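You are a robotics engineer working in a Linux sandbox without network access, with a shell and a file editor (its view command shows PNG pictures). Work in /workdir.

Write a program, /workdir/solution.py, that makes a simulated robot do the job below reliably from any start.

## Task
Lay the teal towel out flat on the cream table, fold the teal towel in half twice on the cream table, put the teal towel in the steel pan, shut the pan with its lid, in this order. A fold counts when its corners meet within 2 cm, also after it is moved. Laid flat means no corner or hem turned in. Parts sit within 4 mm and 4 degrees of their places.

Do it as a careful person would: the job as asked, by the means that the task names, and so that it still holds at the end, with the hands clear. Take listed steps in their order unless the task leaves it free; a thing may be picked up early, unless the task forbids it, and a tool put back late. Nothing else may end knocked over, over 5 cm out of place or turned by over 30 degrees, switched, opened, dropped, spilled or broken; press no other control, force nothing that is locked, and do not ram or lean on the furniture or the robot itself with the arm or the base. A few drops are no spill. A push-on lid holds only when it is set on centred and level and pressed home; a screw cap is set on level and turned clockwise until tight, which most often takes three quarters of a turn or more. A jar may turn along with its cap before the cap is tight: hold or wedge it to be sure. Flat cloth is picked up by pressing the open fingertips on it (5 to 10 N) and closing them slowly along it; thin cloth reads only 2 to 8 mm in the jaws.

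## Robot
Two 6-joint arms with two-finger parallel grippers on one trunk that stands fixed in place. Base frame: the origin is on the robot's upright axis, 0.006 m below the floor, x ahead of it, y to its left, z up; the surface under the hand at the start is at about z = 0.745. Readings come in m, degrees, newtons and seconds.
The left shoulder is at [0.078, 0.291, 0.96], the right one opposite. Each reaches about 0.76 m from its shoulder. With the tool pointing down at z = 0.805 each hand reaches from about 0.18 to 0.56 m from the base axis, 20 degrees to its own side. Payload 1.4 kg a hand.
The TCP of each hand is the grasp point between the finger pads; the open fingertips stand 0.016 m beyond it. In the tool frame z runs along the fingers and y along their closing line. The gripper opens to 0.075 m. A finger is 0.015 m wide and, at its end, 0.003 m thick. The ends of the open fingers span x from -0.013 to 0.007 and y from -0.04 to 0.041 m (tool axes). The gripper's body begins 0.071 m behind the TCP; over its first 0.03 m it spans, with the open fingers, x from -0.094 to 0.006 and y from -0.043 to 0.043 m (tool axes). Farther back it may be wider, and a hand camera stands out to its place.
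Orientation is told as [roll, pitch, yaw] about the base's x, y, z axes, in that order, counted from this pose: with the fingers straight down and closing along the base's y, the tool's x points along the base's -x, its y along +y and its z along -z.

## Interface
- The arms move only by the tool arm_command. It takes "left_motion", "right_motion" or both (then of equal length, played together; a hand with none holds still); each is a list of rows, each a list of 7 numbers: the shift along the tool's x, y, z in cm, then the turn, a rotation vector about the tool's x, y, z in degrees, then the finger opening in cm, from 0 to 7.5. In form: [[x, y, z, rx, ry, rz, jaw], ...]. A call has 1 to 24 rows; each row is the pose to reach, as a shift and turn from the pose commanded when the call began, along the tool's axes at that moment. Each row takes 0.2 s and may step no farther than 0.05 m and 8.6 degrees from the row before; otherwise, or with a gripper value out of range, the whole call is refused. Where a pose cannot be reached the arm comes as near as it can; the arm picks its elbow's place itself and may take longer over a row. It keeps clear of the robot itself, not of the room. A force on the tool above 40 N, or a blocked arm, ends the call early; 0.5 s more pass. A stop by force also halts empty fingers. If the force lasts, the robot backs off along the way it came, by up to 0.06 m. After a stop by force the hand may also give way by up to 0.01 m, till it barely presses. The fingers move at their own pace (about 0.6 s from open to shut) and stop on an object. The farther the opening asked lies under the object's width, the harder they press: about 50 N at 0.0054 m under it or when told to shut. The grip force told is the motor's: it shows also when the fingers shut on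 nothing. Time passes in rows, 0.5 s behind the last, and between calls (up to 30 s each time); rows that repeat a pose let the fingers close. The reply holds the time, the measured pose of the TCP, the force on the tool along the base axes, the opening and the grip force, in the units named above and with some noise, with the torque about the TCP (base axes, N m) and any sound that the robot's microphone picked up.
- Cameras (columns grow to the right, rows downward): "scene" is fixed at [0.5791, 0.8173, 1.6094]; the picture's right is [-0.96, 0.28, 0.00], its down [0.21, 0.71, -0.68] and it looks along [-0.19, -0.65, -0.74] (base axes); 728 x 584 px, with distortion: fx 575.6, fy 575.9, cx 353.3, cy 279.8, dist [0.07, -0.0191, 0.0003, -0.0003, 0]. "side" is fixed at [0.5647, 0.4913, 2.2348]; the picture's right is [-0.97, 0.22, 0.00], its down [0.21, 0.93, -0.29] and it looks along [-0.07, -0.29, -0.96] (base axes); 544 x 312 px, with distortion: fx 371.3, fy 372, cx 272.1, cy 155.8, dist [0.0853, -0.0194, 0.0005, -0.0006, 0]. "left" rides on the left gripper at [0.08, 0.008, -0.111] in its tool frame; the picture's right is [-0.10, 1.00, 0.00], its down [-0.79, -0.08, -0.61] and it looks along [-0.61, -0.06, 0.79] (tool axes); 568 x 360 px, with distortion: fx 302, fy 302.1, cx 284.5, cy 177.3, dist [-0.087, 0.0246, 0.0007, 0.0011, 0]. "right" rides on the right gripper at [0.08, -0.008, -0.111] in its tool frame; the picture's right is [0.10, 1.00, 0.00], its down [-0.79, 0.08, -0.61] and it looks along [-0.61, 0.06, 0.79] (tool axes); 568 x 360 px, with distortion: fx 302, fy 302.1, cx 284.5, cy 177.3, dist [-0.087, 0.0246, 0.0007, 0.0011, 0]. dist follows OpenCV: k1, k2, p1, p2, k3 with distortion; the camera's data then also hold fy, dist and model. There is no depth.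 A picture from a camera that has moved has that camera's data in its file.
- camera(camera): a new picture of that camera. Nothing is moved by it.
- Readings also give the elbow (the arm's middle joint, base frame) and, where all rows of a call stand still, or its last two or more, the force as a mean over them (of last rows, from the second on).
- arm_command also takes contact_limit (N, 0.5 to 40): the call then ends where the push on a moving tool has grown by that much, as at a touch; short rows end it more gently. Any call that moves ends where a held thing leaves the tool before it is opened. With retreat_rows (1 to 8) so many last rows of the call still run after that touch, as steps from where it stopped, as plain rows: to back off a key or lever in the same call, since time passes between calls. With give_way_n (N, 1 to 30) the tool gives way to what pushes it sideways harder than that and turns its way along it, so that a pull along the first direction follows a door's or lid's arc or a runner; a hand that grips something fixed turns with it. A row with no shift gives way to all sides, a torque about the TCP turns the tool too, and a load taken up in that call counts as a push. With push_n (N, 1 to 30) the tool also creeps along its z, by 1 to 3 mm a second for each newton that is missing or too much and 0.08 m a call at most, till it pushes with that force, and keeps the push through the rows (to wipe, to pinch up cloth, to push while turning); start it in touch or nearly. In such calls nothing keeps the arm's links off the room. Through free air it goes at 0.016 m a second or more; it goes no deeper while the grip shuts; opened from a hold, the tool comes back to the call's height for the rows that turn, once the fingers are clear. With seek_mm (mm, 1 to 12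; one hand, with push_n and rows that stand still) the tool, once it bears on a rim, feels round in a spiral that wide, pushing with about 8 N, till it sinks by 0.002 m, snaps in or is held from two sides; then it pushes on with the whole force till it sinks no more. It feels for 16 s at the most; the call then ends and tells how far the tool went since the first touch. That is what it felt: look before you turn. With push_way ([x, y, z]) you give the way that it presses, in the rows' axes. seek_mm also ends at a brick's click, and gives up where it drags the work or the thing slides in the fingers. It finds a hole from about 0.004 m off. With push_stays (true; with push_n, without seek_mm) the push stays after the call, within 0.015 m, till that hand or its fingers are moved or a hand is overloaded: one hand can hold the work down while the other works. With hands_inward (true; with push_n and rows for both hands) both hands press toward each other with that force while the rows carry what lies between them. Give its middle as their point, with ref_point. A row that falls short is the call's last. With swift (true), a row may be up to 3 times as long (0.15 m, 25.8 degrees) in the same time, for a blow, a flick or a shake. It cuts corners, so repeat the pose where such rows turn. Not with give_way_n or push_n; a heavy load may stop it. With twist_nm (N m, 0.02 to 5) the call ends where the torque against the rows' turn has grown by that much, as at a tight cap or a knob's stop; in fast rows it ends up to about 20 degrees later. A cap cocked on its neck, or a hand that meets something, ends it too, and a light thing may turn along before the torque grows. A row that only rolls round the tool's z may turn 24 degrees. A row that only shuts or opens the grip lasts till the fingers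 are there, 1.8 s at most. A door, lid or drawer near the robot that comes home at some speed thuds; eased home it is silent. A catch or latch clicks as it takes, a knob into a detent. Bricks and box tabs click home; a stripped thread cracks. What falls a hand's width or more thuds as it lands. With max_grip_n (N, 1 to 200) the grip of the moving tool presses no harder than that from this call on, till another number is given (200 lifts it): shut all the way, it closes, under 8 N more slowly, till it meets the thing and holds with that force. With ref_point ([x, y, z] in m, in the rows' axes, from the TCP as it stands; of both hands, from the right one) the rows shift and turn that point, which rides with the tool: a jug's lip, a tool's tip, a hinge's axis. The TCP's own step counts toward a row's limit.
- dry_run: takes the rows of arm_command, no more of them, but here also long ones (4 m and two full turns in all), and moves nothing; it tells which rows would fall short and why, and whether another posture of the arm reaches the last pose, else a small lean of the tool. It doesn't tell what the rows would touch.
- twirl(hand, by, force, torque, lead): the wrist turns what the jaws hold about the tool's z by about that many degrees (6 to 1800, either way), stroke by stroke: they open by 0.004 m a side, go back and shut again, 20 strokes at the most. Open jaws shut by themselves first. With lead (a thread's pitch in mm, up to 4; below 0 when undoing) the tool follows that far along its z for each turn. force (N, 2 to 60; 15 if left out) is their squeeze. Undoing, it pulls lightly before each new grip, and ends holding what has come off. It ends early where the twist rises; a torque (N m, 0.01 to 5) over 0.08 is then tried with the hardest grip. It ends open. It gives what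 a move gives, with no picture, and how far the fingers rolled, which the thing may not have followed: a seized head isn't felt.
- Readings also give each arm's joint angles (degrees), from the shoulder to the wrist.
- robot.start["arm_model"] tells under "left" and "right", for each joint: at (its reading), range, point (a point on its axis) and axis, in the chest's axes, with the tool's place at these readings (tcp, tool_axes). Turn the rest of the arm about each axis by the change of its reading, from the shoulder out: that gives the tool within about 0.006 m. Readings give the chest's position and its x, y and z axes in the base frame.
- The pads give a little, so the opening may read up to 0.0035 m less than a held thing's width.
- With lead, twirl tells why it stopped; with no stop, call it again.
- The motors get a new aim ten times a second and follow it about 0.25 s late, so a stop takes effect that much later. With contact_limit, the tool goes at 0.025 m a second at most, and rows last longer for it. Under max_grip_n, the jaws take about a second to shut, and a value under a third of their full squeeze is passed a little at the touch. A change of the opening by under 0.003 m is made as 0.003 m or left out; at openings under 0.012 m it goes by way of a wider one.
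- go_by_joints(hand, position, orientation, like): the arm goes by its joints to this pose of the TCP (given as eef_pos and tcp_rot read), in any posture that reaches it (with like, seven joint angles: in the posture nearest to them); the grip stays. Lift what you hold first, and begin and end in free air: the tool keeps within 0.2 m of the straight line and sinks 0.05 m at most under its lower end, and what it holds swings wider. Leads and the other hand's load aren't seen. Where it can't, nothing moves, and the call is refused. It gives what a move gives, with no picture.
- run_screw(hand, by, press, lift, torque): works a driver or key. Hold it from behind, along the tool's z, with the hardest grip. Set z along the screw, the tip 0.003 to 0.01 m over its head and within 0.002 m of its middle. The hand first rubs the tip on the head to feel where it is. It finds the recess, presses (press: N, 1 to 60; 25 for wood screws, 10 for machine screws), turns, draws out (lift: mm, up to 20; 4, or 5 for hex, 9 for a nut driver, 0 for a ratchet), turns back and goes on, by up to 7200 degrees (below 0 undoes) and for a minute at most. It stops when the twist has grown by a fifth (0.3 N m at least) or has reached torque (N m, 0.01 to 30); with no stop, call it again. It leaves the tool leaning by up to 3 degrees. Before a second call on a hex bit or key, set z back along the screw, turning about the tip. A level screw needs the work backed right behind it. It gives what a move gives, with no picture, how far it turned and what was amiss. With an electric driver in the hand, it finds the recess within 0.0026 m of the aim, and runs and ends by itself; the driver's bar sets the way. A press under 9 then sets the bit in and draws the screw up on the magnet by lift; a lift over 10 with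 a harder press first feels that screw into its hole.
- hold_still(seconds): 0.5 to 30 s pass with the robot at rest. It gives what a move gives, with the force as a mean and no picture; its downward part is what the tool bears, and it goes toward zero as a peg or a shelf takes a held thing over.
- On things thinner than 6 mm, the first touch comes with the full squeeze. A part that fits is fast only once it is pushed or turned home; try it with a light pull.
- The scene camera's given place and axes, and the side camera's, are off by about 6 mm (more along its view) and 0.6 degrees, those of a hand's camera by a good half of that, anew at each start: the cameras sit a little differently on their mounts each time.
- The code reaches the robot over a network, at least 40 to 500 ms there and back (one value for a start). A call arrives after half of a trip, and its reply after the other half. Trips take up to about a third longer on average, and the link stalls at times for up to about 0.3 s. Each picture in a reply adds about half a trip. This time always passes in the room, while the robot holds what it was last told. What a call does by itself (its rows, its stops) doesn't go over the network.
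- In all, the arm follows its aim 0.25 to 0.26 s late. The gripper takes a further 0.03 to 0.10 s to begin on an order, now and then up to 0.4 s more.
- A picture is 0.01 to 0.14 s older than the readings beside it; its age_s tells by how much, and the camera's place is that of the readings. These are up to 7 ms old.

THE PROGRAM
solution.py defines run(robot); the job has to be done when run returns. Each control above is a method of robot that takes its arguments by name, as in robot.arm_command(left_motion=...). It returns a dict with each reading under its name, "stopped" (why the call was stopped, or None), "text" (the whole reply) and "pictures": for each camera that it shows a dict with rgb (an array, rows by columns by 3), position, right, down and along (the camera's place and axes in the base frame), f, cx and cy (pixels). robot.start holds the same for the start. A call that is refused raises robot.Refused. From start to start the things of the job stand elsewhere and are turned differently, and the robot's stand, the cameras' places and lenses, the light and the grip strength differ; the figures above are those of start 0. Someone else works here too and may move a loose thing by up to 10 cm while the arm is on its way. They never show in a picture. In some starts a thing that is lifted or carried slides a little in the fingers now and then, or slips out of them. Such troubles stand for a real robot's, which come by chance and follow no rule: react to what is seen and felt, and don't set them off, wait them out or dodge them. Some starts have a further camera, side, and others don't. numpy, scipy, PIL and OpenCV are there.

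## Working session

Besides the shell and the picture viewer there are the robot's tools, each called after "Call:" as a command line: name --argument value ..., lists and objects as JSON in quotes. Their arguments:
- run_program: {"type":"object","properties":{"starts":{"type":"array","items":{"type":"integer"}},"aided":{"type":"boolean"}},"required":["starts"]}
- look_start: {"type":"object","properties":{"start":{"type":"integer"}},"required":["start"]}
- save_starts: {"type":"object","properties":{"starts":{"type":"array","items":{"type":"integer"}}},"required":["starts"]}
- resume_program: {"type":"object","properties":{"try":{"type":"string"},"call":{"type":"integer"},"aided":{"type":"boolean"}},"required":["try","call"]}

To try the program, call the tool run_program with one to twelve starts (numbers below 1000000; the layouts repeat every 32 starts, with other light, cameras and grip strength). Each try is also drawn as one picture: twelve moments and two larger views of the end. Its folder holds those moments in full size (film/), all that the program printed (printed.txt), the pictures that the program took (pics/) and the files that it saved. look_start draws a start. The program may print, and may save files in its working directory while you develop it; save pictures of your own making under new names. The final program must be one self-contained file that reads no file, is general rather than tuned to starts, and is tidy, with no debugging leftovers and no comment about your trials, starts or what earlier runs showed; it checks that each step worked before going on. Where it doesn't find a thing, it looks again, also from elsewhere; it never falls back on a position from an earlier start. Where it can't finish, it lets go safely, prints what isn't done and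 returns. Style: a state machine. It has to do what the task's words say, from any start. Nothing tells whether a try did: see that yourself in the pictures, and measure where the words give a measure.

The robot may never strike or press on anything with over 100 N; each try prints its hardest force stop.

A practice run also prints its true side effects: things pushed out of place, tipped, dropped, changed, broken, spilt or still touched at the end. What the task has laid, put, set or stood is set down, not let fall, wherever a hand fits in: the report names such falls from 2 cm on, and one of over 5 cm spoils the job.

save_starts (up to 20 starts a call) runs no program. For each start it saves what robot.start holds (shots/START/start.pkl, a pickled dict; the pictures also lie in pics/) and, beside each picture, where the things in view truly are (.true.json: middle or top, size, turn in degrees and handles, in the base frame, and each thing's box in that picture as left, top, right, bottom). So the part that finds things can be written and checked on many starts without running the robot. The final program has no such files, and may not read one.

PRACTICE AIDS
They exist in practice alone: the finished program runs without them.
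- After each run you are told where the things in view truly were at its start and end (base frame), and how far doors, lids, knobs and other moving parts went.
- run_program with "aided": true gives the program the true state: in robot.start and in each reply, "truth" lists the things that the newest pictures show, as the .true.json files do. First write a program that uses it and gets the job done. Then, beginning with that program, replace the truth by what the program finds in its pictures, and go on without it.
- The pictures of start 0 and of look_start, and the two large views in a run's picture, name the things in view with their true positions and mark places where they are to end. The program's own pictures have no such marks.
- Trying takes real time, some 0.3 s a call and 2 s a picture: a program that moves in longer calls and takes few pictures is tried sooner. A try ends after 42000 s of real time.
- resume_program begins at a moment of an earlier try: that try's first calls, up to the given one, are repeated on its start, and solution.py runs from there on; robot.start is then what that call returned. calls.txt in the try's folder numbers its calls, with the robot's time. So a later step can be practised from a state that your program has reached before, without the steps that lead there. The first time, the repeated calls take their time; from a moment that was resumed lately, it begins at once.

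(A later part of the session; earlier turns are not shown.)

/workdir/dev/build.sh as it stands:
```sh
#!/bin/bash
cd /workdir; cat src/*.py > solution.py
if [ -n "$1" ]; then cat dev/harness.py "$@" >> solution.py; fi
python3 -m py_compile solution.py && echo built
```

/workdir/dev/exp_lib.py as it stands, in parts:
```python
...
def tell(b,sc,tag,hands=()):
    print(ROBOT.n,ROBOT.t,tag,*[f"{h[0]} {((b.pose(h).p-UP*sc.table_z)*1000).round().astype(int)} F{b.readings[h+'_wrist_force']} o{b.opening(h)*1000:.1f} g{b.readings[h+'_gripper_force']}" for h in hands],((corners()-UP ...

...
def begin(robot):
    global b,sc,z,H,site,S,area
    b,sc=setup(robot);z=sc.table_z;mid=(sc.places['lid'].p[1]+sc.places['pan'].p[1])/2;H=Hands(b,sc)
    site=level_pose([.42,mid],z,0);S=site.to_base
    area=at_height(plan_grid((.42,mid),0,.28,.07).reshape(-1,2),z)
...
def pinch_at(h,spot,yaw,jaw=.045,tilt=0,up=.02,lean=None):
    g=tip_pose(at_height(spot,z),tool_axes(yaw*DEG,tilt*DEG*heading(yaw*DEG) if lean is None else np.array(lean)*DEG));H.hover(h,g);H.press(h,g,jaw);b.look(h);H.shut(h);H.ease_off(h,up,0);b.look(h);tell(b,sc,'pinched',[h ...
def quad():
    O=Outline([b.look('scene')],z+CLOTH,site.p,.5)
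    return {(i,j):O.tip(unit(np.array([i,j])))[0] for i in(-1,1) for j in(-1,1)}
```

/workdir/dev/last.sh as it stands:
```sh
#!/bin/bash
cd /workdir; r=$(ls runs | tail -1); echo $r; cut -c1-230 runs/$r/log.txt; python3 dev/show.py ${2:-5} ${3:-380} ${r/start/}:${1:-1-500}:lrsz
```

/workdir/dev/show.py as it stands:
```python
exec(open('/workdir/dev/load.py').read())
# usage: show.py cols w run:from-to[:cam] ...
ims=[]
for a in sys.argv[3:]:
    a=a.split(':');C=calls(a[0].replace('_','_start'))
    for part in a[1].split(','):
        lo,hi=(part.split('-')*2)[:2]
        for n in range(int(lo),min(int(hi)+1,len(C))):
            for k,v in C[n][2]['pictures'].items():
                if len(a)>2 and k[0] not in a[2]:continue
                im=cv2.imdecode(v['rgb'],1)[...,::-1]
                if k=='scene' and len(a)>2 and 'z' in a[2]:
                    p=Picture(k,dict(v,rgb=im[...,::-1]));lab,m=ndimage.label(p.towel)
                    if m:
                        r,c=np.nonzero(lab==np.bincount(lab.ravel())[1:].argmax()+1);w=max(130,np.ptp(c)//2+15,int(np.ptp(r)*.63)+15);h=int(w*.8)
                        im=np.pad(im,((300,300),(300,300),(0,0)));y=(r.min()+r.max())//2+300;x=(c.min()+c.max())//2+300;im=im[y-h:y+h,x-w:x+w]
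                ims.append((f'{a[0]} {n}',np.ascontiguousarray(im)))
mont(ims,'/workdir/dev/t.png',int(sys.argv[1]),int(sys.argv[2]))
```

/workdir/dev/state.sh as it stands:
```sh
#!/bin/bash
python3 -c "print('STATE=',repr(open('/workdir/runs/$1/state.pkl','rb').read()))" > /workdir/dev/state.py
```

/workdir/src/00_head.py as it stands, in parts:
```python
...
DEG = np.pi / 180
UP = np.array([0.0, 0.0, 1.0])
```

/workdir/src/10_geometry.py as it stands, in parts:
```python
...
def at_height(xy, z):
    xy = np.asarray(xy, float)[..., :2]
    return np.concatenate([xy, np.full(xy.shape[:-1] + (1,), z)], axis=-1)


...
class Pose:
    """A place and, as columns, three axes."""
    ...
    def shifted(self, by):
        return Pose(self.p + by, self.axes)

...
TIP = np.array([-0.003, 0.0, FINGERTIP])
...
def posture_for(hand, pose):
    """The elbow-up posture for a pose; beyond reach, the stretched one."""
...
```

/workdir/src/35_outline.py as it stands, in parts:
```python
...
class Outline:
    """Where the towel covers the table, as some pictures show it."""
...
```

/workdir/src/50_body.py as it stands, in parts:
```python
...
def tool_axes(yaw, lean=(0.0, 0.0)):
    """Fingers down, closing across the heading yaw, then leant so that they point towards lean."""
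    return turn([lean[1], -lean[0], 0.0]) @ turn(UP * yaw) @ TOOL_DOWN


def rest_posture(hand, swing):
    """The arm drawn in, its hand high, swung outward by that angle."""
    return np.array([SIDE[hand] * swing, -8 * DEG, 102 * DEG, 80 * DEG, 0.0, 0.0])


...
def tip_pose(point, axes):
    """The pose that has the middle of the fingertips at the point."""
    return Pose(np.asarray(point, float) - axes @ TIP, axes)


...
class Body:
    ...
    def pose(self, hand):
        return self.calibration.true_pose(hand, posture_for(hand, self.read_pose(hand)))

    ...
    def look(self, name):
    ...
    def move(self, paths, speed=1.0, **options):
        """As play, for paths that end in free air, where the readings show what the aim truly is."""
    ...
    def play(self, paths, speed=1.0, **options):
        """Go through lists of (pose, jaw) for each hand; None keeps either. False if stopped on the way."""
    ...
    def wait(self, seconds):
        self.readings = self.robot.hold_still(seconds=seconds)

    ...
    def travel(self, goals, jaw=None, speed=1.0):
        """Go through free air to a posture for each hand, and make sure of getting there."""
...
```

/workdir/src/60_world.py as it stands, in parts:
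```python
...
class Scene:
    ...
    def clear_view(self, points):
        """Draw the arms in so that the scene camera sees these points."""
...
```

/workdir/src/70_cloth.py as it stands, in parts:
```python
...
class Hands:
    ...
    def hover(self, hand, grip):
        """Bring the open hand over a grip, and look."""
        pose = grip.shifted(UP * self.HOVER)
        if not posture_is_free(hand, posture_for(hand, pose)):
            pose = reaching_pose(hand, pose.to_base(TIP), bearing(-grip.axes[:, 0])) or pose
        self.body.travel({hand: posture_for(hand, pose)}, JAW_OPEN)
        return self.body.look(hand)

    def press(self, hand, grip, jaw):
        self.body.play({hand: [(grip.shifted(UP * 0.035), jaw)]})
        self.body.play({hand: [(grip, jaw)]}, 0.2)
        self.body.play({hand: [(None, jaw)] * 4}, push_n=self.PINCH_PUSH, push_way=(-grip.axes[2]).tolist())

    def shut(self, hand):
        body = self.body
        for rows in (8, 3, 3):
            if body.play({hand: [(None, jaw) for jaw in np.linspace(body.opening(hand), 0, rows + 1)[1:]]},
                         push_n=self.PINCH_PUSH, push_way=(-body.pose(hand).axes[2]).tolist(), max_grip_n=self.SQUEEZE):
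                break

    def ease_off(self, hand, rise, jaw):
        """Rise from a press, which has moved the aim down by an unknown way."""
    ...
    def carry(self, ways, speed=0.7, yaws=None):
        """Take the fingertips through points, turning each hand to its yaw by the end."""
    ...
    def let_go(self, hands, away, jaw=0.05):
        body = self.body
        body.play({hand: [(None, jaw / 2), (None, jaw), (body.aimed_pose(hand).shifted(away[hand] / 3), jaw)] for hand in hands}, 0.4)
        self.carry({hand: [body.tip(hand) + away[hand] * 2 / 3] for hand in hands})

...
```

View /workdir/dev/t.png

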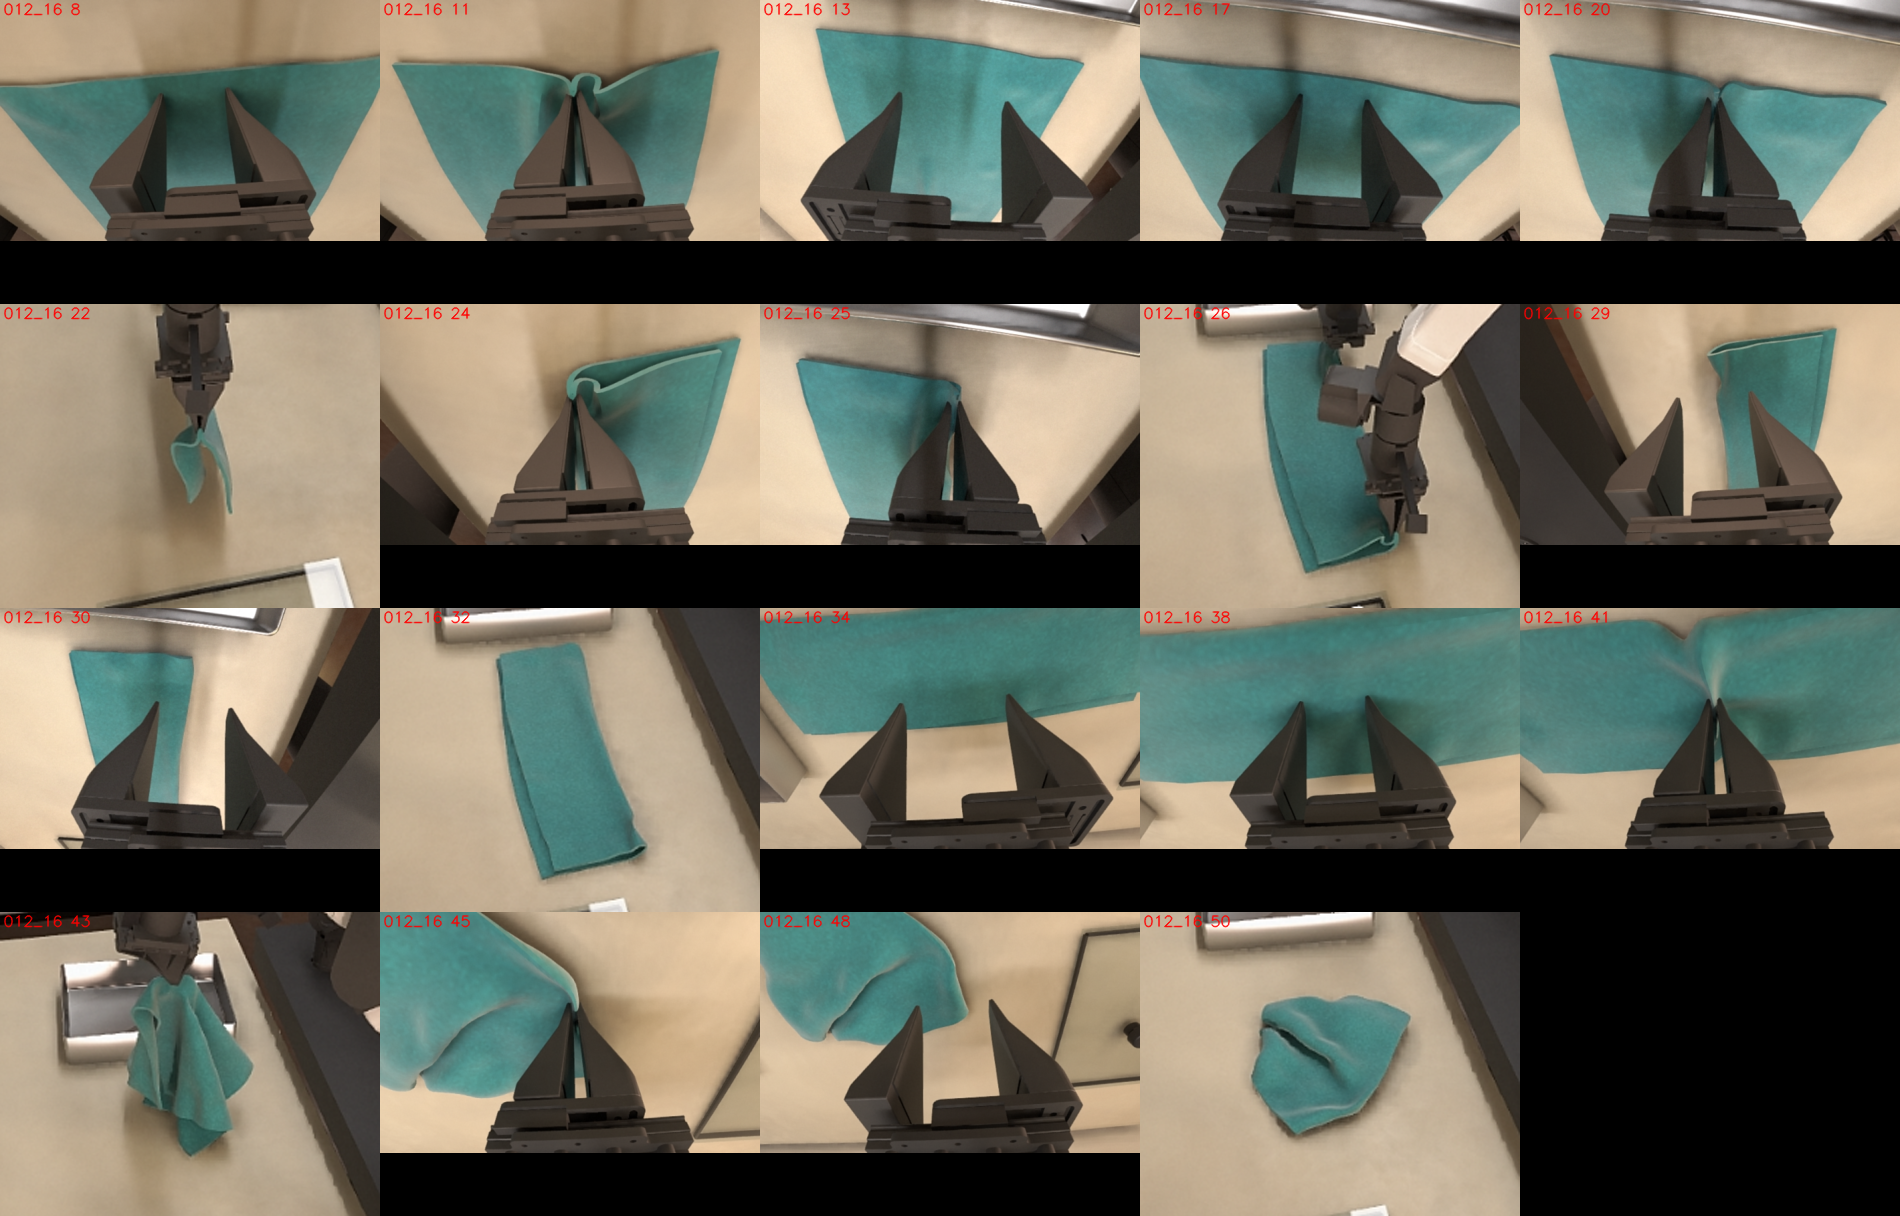

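```bash
cd /workdir
cat > dev/exp_c.py <<'E'
def trial(h,spot,yaw,jaw,push):
    H.PINCH_PUSH=push
    g=tip_pose(at_height(spot,z),tool_axes(yaw*DEG));H.hover(h,g);H.press(h,g,jaw);b.look(h);H.shut(h);H.ease_off(h,.05,0);b.look(h);tell(b,sc,'pinched',[h])
    b.move({h:[(g.shifted(UP*.012),0)]},.4);H.let_go([h],{h:UP*.1},jaw);tell(b,sc,'back',[h])
@logged
def run(robot):
    begin(robot)
    trial('right',[.385,-.16],90,.07,16)
    trial('left',[.38,.24],0,.06,7)
    b.travel({'right':rest_posture('right',10*DEG)})
    trial('left',[.44,.03],-90,.06,7)
    trial('left',[.345,.03],-90,.06,7)
    sc.clear_view(area);Q=quad();tell(b,sc,'laid')
E
dev/build.sh dev/state.py dev/exp_lib.py dev/exp_c.py
```

```text
built
```

Call:
resume_program --try "012_start16" --call 192 --aided true

```text
start 16: the program ran to its end; ended at 379 s after 54 calls; force stops 0; side effects: none; picture: runs/013_start16/film.png
truly, at the start (base frame, m): teal towel middle [0.424, -0.037, 0.768], its own corners [[0.522, -0.009, 0.749], [0.395, -0.115, 0.747], [0.477, -0.102, 0.764], [0.356, 0.097, 0.748]], 25% lying open; cream table top [0.504, -0.022, 0.745], turned -89.0 degrees; steel pan top [0.384, -0.343, 0.749], turned 87.0 degrees; steel pan middle [0.384, -0.343, 0.775], turned 87.0 degrees; clear pan lid middle [0.496, 0.428, 0.765], turned -89.0 degrees
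truly, at the end (base frame, m): teal towel middle [0.398, 0.053, 0.751], its own corners [[0.445, 0.278, 0.749], [0.485, -0.159, 0.747], [0.474, -0.152, 0.754], [0.442, 0.262, 0.755]], 49% lying open; cream table top [0.504, -0.022, 0.745], turned -89.0 degrees; steel pan top [0.384, -0.343, 0.749], turned 87.0 degrees; steel pan middle [0.384, -0.343, 0.775], turned 87.0 degrees; clear pan lid middle [0.496, 0.428, 0.765], turned -89.0 degrees
```

```bash
cd /workdir; dev/last.sh 1-100 6 320
```

```text
013_start16
11 320.4 pinched r [ 391 -164   64] F[2.9, 2.3, -1.2] o9.3 g34.1 [[448, 253, 3], [423, -186, 2], [408, -192, 22], [431, 248, 10]] 0.43
14 324.6 back r [ 385 -166  119] F[-0.6, 0.2, -1.7] o70.3 g0.1 [[448, 253, 3], [445, -187, 2], [427, -193, 8], [431, 248, 10]] 0.46
23 335.6 pinched l [381 234  70] F[-3.2, 0.3, -0.1] o5.2 g35.4 [[422, 262, 61], [472, -164, 2], [456, -170, 8], [423, 234, 78]] 0.46
26 339.8 back l [376 242 129] F[-1.0, -0.7, -2.7] o60.2 g0.0 [[444, 278, 3], [472, -164, 2], [456, -170, 8], [430, 275, 9]] 0.5
37 356.6 pinched l [440  37  67] F[-1.8, 1.0, -2.3] o3.9 g49.6 [[446, 278, 4], [489, -157, 2], [478, -151, 8], [443, 263, 10]] 0.49
40 360.8 back l [440  36 119] F[-3.3, 2.1, -1.6] o60.0 g0.1 [[446, 278, 4], [489, -157, 2], [478, -151, 9], [443, 263, 10]] 0.49
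49 369.6 pinched l [358  28  66] F[-0.9, 0.6, -1.1] o4.7 g47.5 [[445, 278, 4], [485, -159, 2], [474, -152, 9], [442, 262, 10]] 0.47
52 373.8 back l [345  36 118] F[-4.2, 4.0, -0.4] o59.7 g0.2 [[445, 278, 4], [485, -159, 2], [474, -152, 9], [442, 262, 10]] 0.49
54 379.3 laid [[445, 278, 4], [485, -159, 2], [474, -152, 9], [442, 262, 10]] 0.49
real 150 cpu 1
```

View /workdir/dev/t.png

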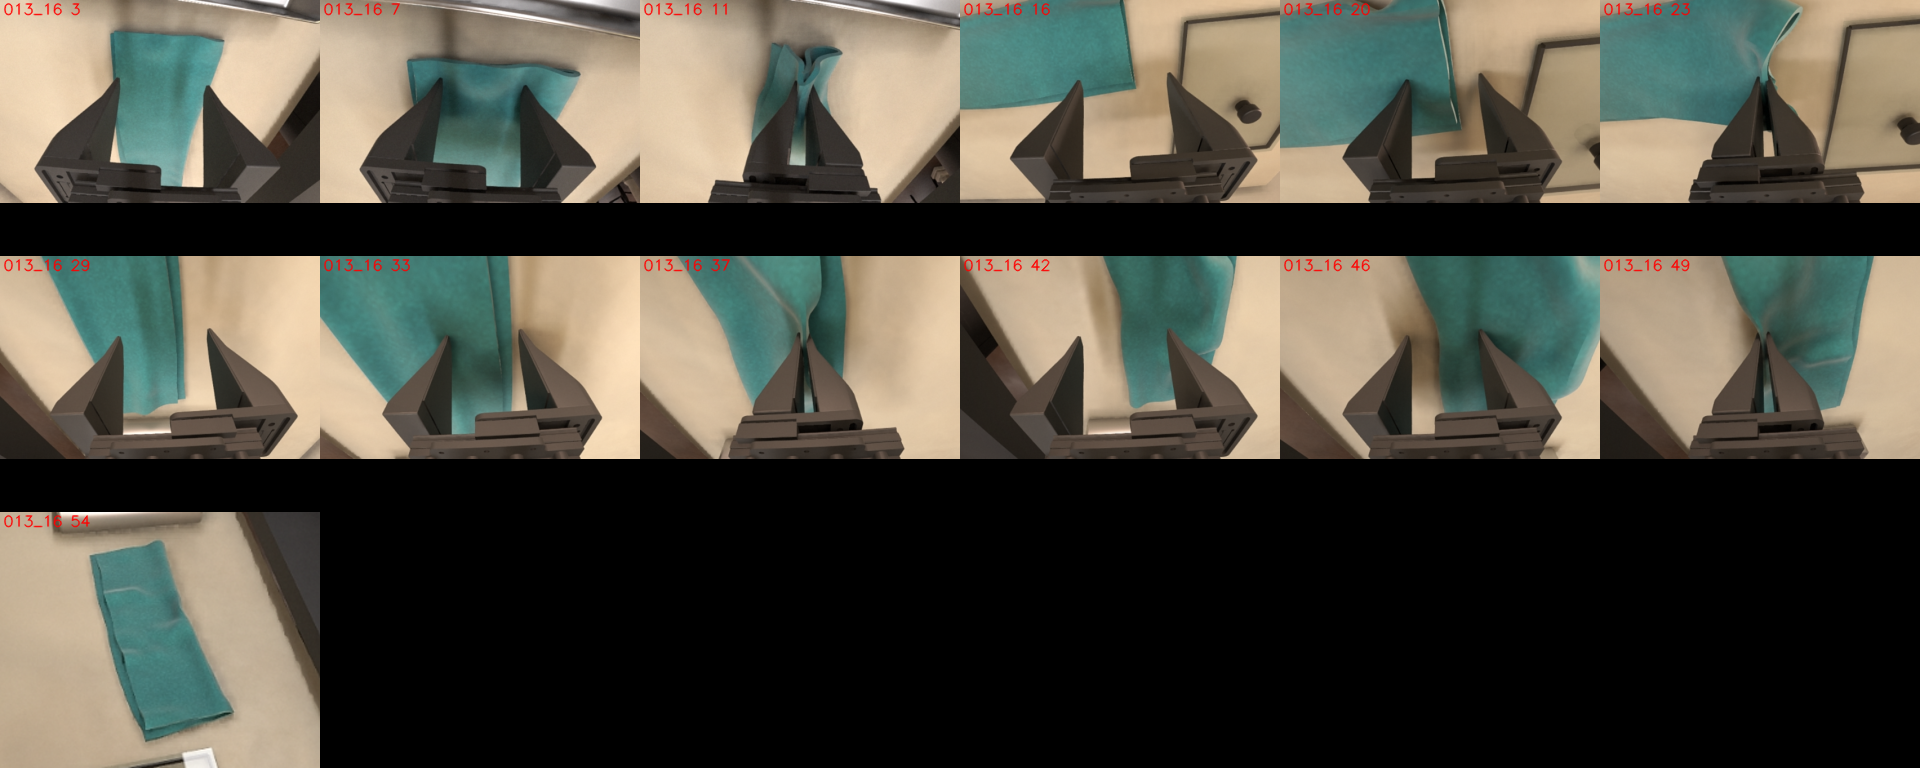

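```bash
cd /workdir && python3 - <<'E'
s=open('dev/show.py').read()
s=s.replace("                ims.append(","                if k!='scene' and len(a)>2 and 'c' in a[2]:im=im[10:270,122:447]\n                ims.append(")
open('dev/show.py','w').write(s)
E
python3 dev/show.py 3 560 013_16:11,23,37:lrc
```

```text
(no output)
```

View /workdir/dev/t.png

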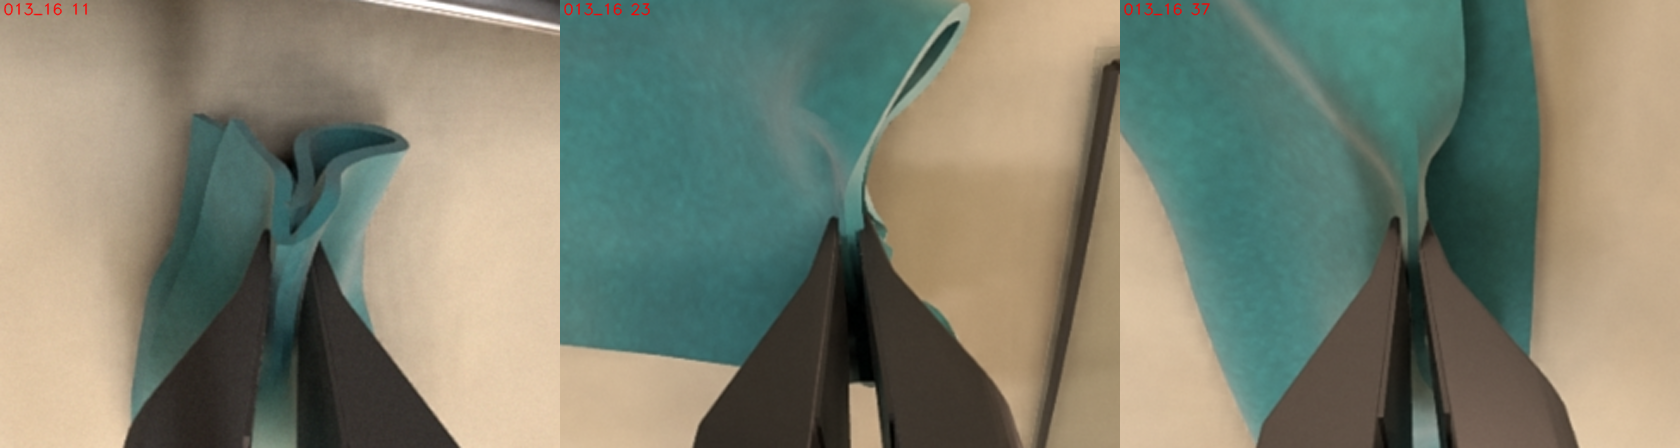

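```bash
cd /workdir && cat > dev/exp_c.py <<'E'
@logged
def run(robot):
    begin(robot);Q=quad();H.PINCH_PUSH=16
    h='right';c=np.mean(list(Q.values()),0)+[.012,0];pinch_at(h,c,0,.072)
    H.carry({h:[[c[0],c[1],z+.15],[c[0],c[1]+.08,z+.26]]},.5);b.look('scene');tell(b,sc,'hang',[h])
    H.carry({h:[[c[0],c[1]+dy,z+zz] for dy,zz in((.11,.2),(.03,.14),(-.08,.05),(-.14,.02))]},.5);b.look(h);tell(b,sc,'down',[h])
    H.let_go([h],{h:np.array([0,-.01,.1])});b.look(h)
    sc.clear_view(area);Q=quad();tell(b,sc,'laid')
    c=(Q[1,-1]+Q[-1,-1])/2+[0,.022];H.PINCH_PUSH=10;pinch_at(h,c,0,.072)
    P=sc.places['pan'].p
    H.carry({h:[[c[0],c[1]+.06,z+.15],[c[0],c[1]+.1,z+.3],P+[.08,0,.3]]},.5,{h:-np.pi/2});b.wait(1);b.look('scene');tell(b,sc,'hang',[h])
    H.carry({h:[P+[dx,0,zz] for dx,zz in((.11,.21),(.03,.15),(-.05,.08),(-.09,.03))]},.5);b.look(h);tell(b,sc,'down',[h])
    H.let_go([h],{h:np.array([0,0,.12])},.04);b.look(h)
    sc.clear_view(area);b.look('scene');tell(b,sc,'laid')
E
dev/build.sh dev/state.py dev/exp_lib.py dev/exp_c.py
```

```text
built
```

Call:
resume_program --try "012_start16" --call 192 --aided true

```text
start 16: the program ran to its end; ended at 367 s after 43 calls; force stops 0; side effects: none; picture: runs/014_start16/film.png
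truly, at the start (base frame, m): teal towel middle [0.424, -0.037, 0.768], its own corners [[0.522, -0.009, 0.749], [0.395, -0.115, 0.747], [0.477, -0.102, 0.764], [0.356, 0.097, 0.748]], 25% lying open; cream table top [0.504, -0.022, 0.745], turned -89.0 degrees; steel pan top [0.384, -0.343, 0.749], turned 87.0 degrees; steel pan middle [0.384, -0.343, 0.775], turned 87.0 degrees; clear pan lid middle [0.496, 0.428, 0.765], turned -89.0 degrees
truly, at the end (base frame, m): teal towel middle [0.389, -0.328, 0.762], its own corners [[0.517, -0.367, 0.752], [0.487, -0.398, 0.765], [0.469, -0.409, 0.752], [0.502, -0.366, 0.772]], 29% lying open; cream table top [0.504, -0.022, 0.745], turned -89.0 degrees; steel pan top [0.384, -0.343, 0.749], turned 87.0 degrees; steel pan middle [0.384, -0.343, 0.775], turned 87.0 degrees; clear pan lid middle [0.496, 0.428, 0.765], turned -89.0 degrees
```

```bash
cd /workdir; dev/last.sh 6-100 5 380
```

```text
014_start16
14 322.0 pinched r [389  32  29] F[5.2, 2.9, -0.4] o12.8 g30.5 [[447, 248, 3], [459, -155, 2], [453, -159, 7], [432, 236, 10]] 0.45
16 325.0 hang r [382 102 263] F[4.9, 5.2, 2.8] o10.7 g43.5 [[488, 114, 36], [489, 107, 80], [501, 69, 93], [475, 131, 59]] 0.1
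18 329.9 down r [392 -99  37] F[0.2, 1.3, 1.2] o10.8 g44.1 [[449, 131, 3], [468, 75, 10], [485, 52, 3], [441, 107, 12]] 0.28
23 335.5 laid [[449, 131, 3], [468, 76, 9], [485, 52, 3], [441, 108, 11]] 0.29
32 346.8 pinched r [ 394 -109   36] F[-0.1, 0.1, -1.0] o8.3 g38.2 [[446, 120, 3], [466, 65, 10], [484, 42, 3], [439, 88, 15]] 0.28
36 355.6 hang r [ 459 -339  314] F[-2.0, 1.0, -2.3] o7.7 g39.8 [[487, -368, 64], [473, -401, 108], [437, -405, 114], [503, -363, 104]] 0.08
38 360.4 down r [ 306 -341   48] F[1.3, 0.1, 1.2] o7.6 g38.2 [[517, -367, 7], [487, -398, 20], [469, -409, 7], [502, -366, 27]] 0.27
43 366.8 laid [[517, -367, 7], [487, -398, 20], [469, -409, 7], [502, -366, 27]] 0.29
real 156 cpu 1
```

View /workdir/dev/t.png

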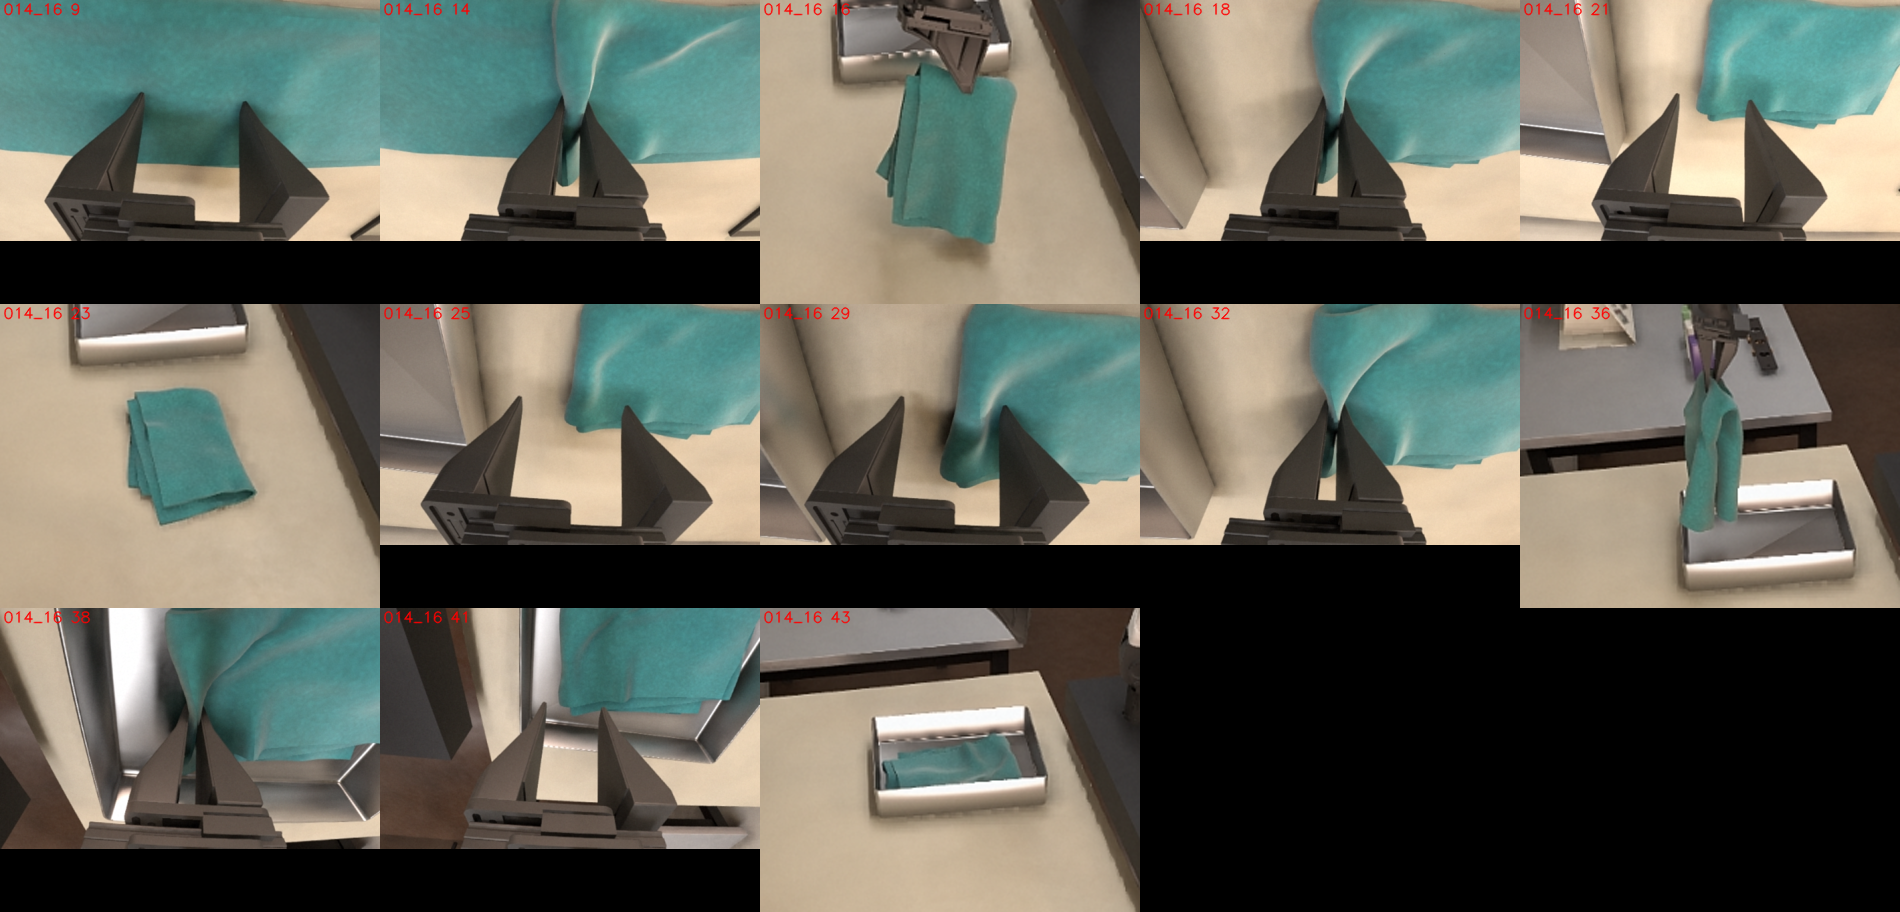

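```bash
cd /workdir && cat >> dev/exp_lib.py <<'E'
def edge_pose(point,out,tilt,jaw,yaw):
    axes=tool_axes(yaw,-out*tilt*DEG);side=np.sign(axes[:2,1]@out)
    return Pose(np.array(point)-axes@(TIP+[0,side*(jaw/2+.003),0]),axes)
def edge_grip(h,edge,out,yaw,tilt,steps,push=8,look=True):
    P=lambda d,j:edge_pose(at_height(edge-out*d,z),out,tilt,j,yaw)
    g=P(*steps[0]);H.PINCH_PUSH=push;b.travel({h:posture_for(h,g.shifted(UP*.06))},steps[0][1]);H.press(h,g,steps[0][1])
    if look:b.look(h)
    tell(b,sc,'pressed',[h]);print('   finger z',(b.pose(h).p-g.p)*1000)
    rows=[(P(d,j),j) for a,c in zip(steps,steps[1:]) for d,j in np.linspace(a,c,11)[1:]]
    if not b.play({h:rows+[(None,0)]*3},push_n=push,push_way=(-g.axes[2]).tolist(),max_grip_n=40):H.shut(h)
    return rows[-1][0]
E
cat > dev/exp_c.py <<'E'
@logged
def run(robot):
    begin(robot);h='left';out=np.array([0,1.]);e=np.array([.38,.255])
    for tilt,steps in ((50,[(-.012,.04),(.028,.04),(.028,0)]),(30,[(-.012,.055),(.018,.035),(.025,0)]),(10,[(-.012,.06),(.018,0)]),(10,[(-.012,.05),(.038,0)]),(10,[(-.008,.04),(-.008,0)]),(0,[(-.015,.06),(.015,0)])):
        p=H.hover(h,tip_pose(at_height(e,z),tool_axes(0)));c=Outline([p],z+.005,e,.15).cells;c=c[c[:,1]>c[:,1].max()-.04];x=(c[:,0].max()-.055);e=np.array([x,c[abs(c[:,0]-x)<.01,1].max()]);print(tilt,steps,e)
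        g=edge_grip(h,e,out,0,tilt,steps);H.ease_off(h,.06,0);b.look(h);b.look('scene');tell(b,sc,'up',[h])
        b.move({h:[(g.shifted(np.array([.39-e[0],.26-e[1],.008])),0)]},.4);H.let_go([h],{h:np.array([0,.06*tilt/50,.1])},.05);tell(b,sc,'back',[h])
E
dev/build.sh dev/state.py dev/exp_lib.py dev/exp_c.py; sed -i 's/:lrsz/:${4:-lrsz}/' dev/last.sh
```

```text
built
```

Call:
resume_program --try "012_start16" --call 192 --aided true

```text
start 16: the program ran to its end; ended at 420 s after 86 calls; force stops 0; side effects: none; picture: runs/015_start16/film.png
truly, at the start (base frame, m): teal towel middle [0.424, -0.037, 0.768], its own corners [[0.522, -0.009, 0.749], [0.395, -0.115, 0.747], [0.477, -0.102, 0.764], [0.356, 0.097, 0.748]], 25% lying open; cream table top [0.504, -0.022, 0.745], turned -89.0 degrees; steel pan top [0.384, -0.343, 0.749], turned 87.0 degrees; steel pan middle [0.384, -0.343, 0.775], turned 87.0 degrees; clear pan lid middle [0.496, 0.428, 0.765], turned -89.0 degrees
truly, at the end (base frame, m): teal towel middle [0.392, 0.099, 0.751], its own corners [[0.448, 0.311, 0.747], [0.473, -0.113, 0.747], [0.47, -0.111, 0.753], [0.434, 0.328, 0.759]], 51% lying open; cream table top [0.504, -0.022, 0.745], turned -89.0 degrees; steel pan top [0.384, -0.343, 0.749], turned 87.0 degrees; steel pan middle [0.384, -0.343, 0.775], turned 87.0 degrees; clear pan lid middle [0.494, 0.424, 0.765], turned -88.0 degrees
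```

```bash
cd /workdir; dev/last.sh 1-200 6 320 lc | grep -v pressed
```

```text
015_start16
50 [(-0.012, 0.04), (0.028, 0.04), (0.028, 0)] [0.393 0.257]
   finger z [ 0.687  2.087 -0.906]
13 324.0 up l [400 237  71] F[0.8, -0.2, -1.8] o3.2 g45.7 [[447, 238, 55], [454, -180, 2], [447, -185, 7], [431, 232, 68]] 0.48
16 329.9 back l [387 288 121] F[3.7, -0.8, -1.0] o50.4 g0.1 [[456, 263, 3], [454, -180, 2], [447, -185, 7], [426, 257, 11]] 0.51
30 [(-0.012, 0.055), (0.018, 0.035), (0.025, 0)] [0.398 0.261]
   finger z [ 3.514  0.954 -1.935]
27 343.5 up l [406 238  73] F[-0.4, 0.1, -1.2] o4.2 g44.3 [[456, 247, 55], [454, -180, 2], [447, -185, 7], [428, 236, 73]] 0.48
30 348.9 back l [387 266 118] F[-1.0, -0.5, -1.2] o50.2 g0.1 [[441, 260, 3], [454, -180, 2], [447, -185, 7], [422, 256, 13]] 0.5
10 [(-0.012, 0.06), (0.018, 0)] [0.393 0.251]
   finger z [ 2.942  1.644 -2.31 ]
41 360.1 up l [393 226  71] F[-2.2, 1.3, -1.1] o7.2 g36.8 [[437, 228, 55], [459, -162, 2], [455, -164, 8], [418, 226, 71]] 0.46
44 364.6 back l [384 250 117] F[1.3, 0.4, -0.7] o50.2 g0.1 [[445, 284, 6], [461, -157, 2], [457, -159, 8], [428, 284, 12]] 0.5
10 [(-0.012, 0.05), (0.038, 0)] [0.394 0.283]
   finger z [ 3.015  3.51  -2.205]
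55 374.8 up l [394 255  76] F[-0.6, -0.7, -1.2] o5.4 g39.7 [[439, 262, 64], [463, -149, 2], [459, -150, 8], [424, 254, 79]] 0.47
58 379.6 back l [385 231 119] F[2.0, -0.4, -1.3] o50.4 g0.0 [[450, 290, 6], [463, -149, 2], [459, -150, 8], [434, 290, 10]] 0.5
10 [(-0.008, 0.04), (-0.008, 0)] [0.391 0.289]
   finger z [ 2.267  1.451 -2.236]
69 390.1 up l [389 280  72] F[1.3, -0.5, -2.1] o5.3 g45.0 [[441, 281, 63], [469, -124, 2], [465, -125, 8], [429, 282, 72]] 0.47
72 404.3 back l [385 276 117] F[1.5, -0.1, -1.3] o50.2 g0.0 [[452, 313, 4], [469, -124, 2], [465, -125, 8], [431, 312, 16]] 0.51
0 [(-0.015, 0.06), (0.015, 0)] [0.4   0.311]
   finger z [2.928 0.694 8.41 ]
83 415.0 up l [399 303  80] F[1.7, -0.1, -3.3] o2.9 g50.1 [[447, 310, 2], [473, -113, 2], [470, -111, 8], [424, 314, 65]] 0.49
86 419.9 back l [385 245 114] F[-0.1, 0.3, -1.0] o49.9 g0.0 [[448, 311, 2], [473, -113, 2], [470, -111, 8], [434, 328, 14]] 0.51
real 237 cpu 1
```

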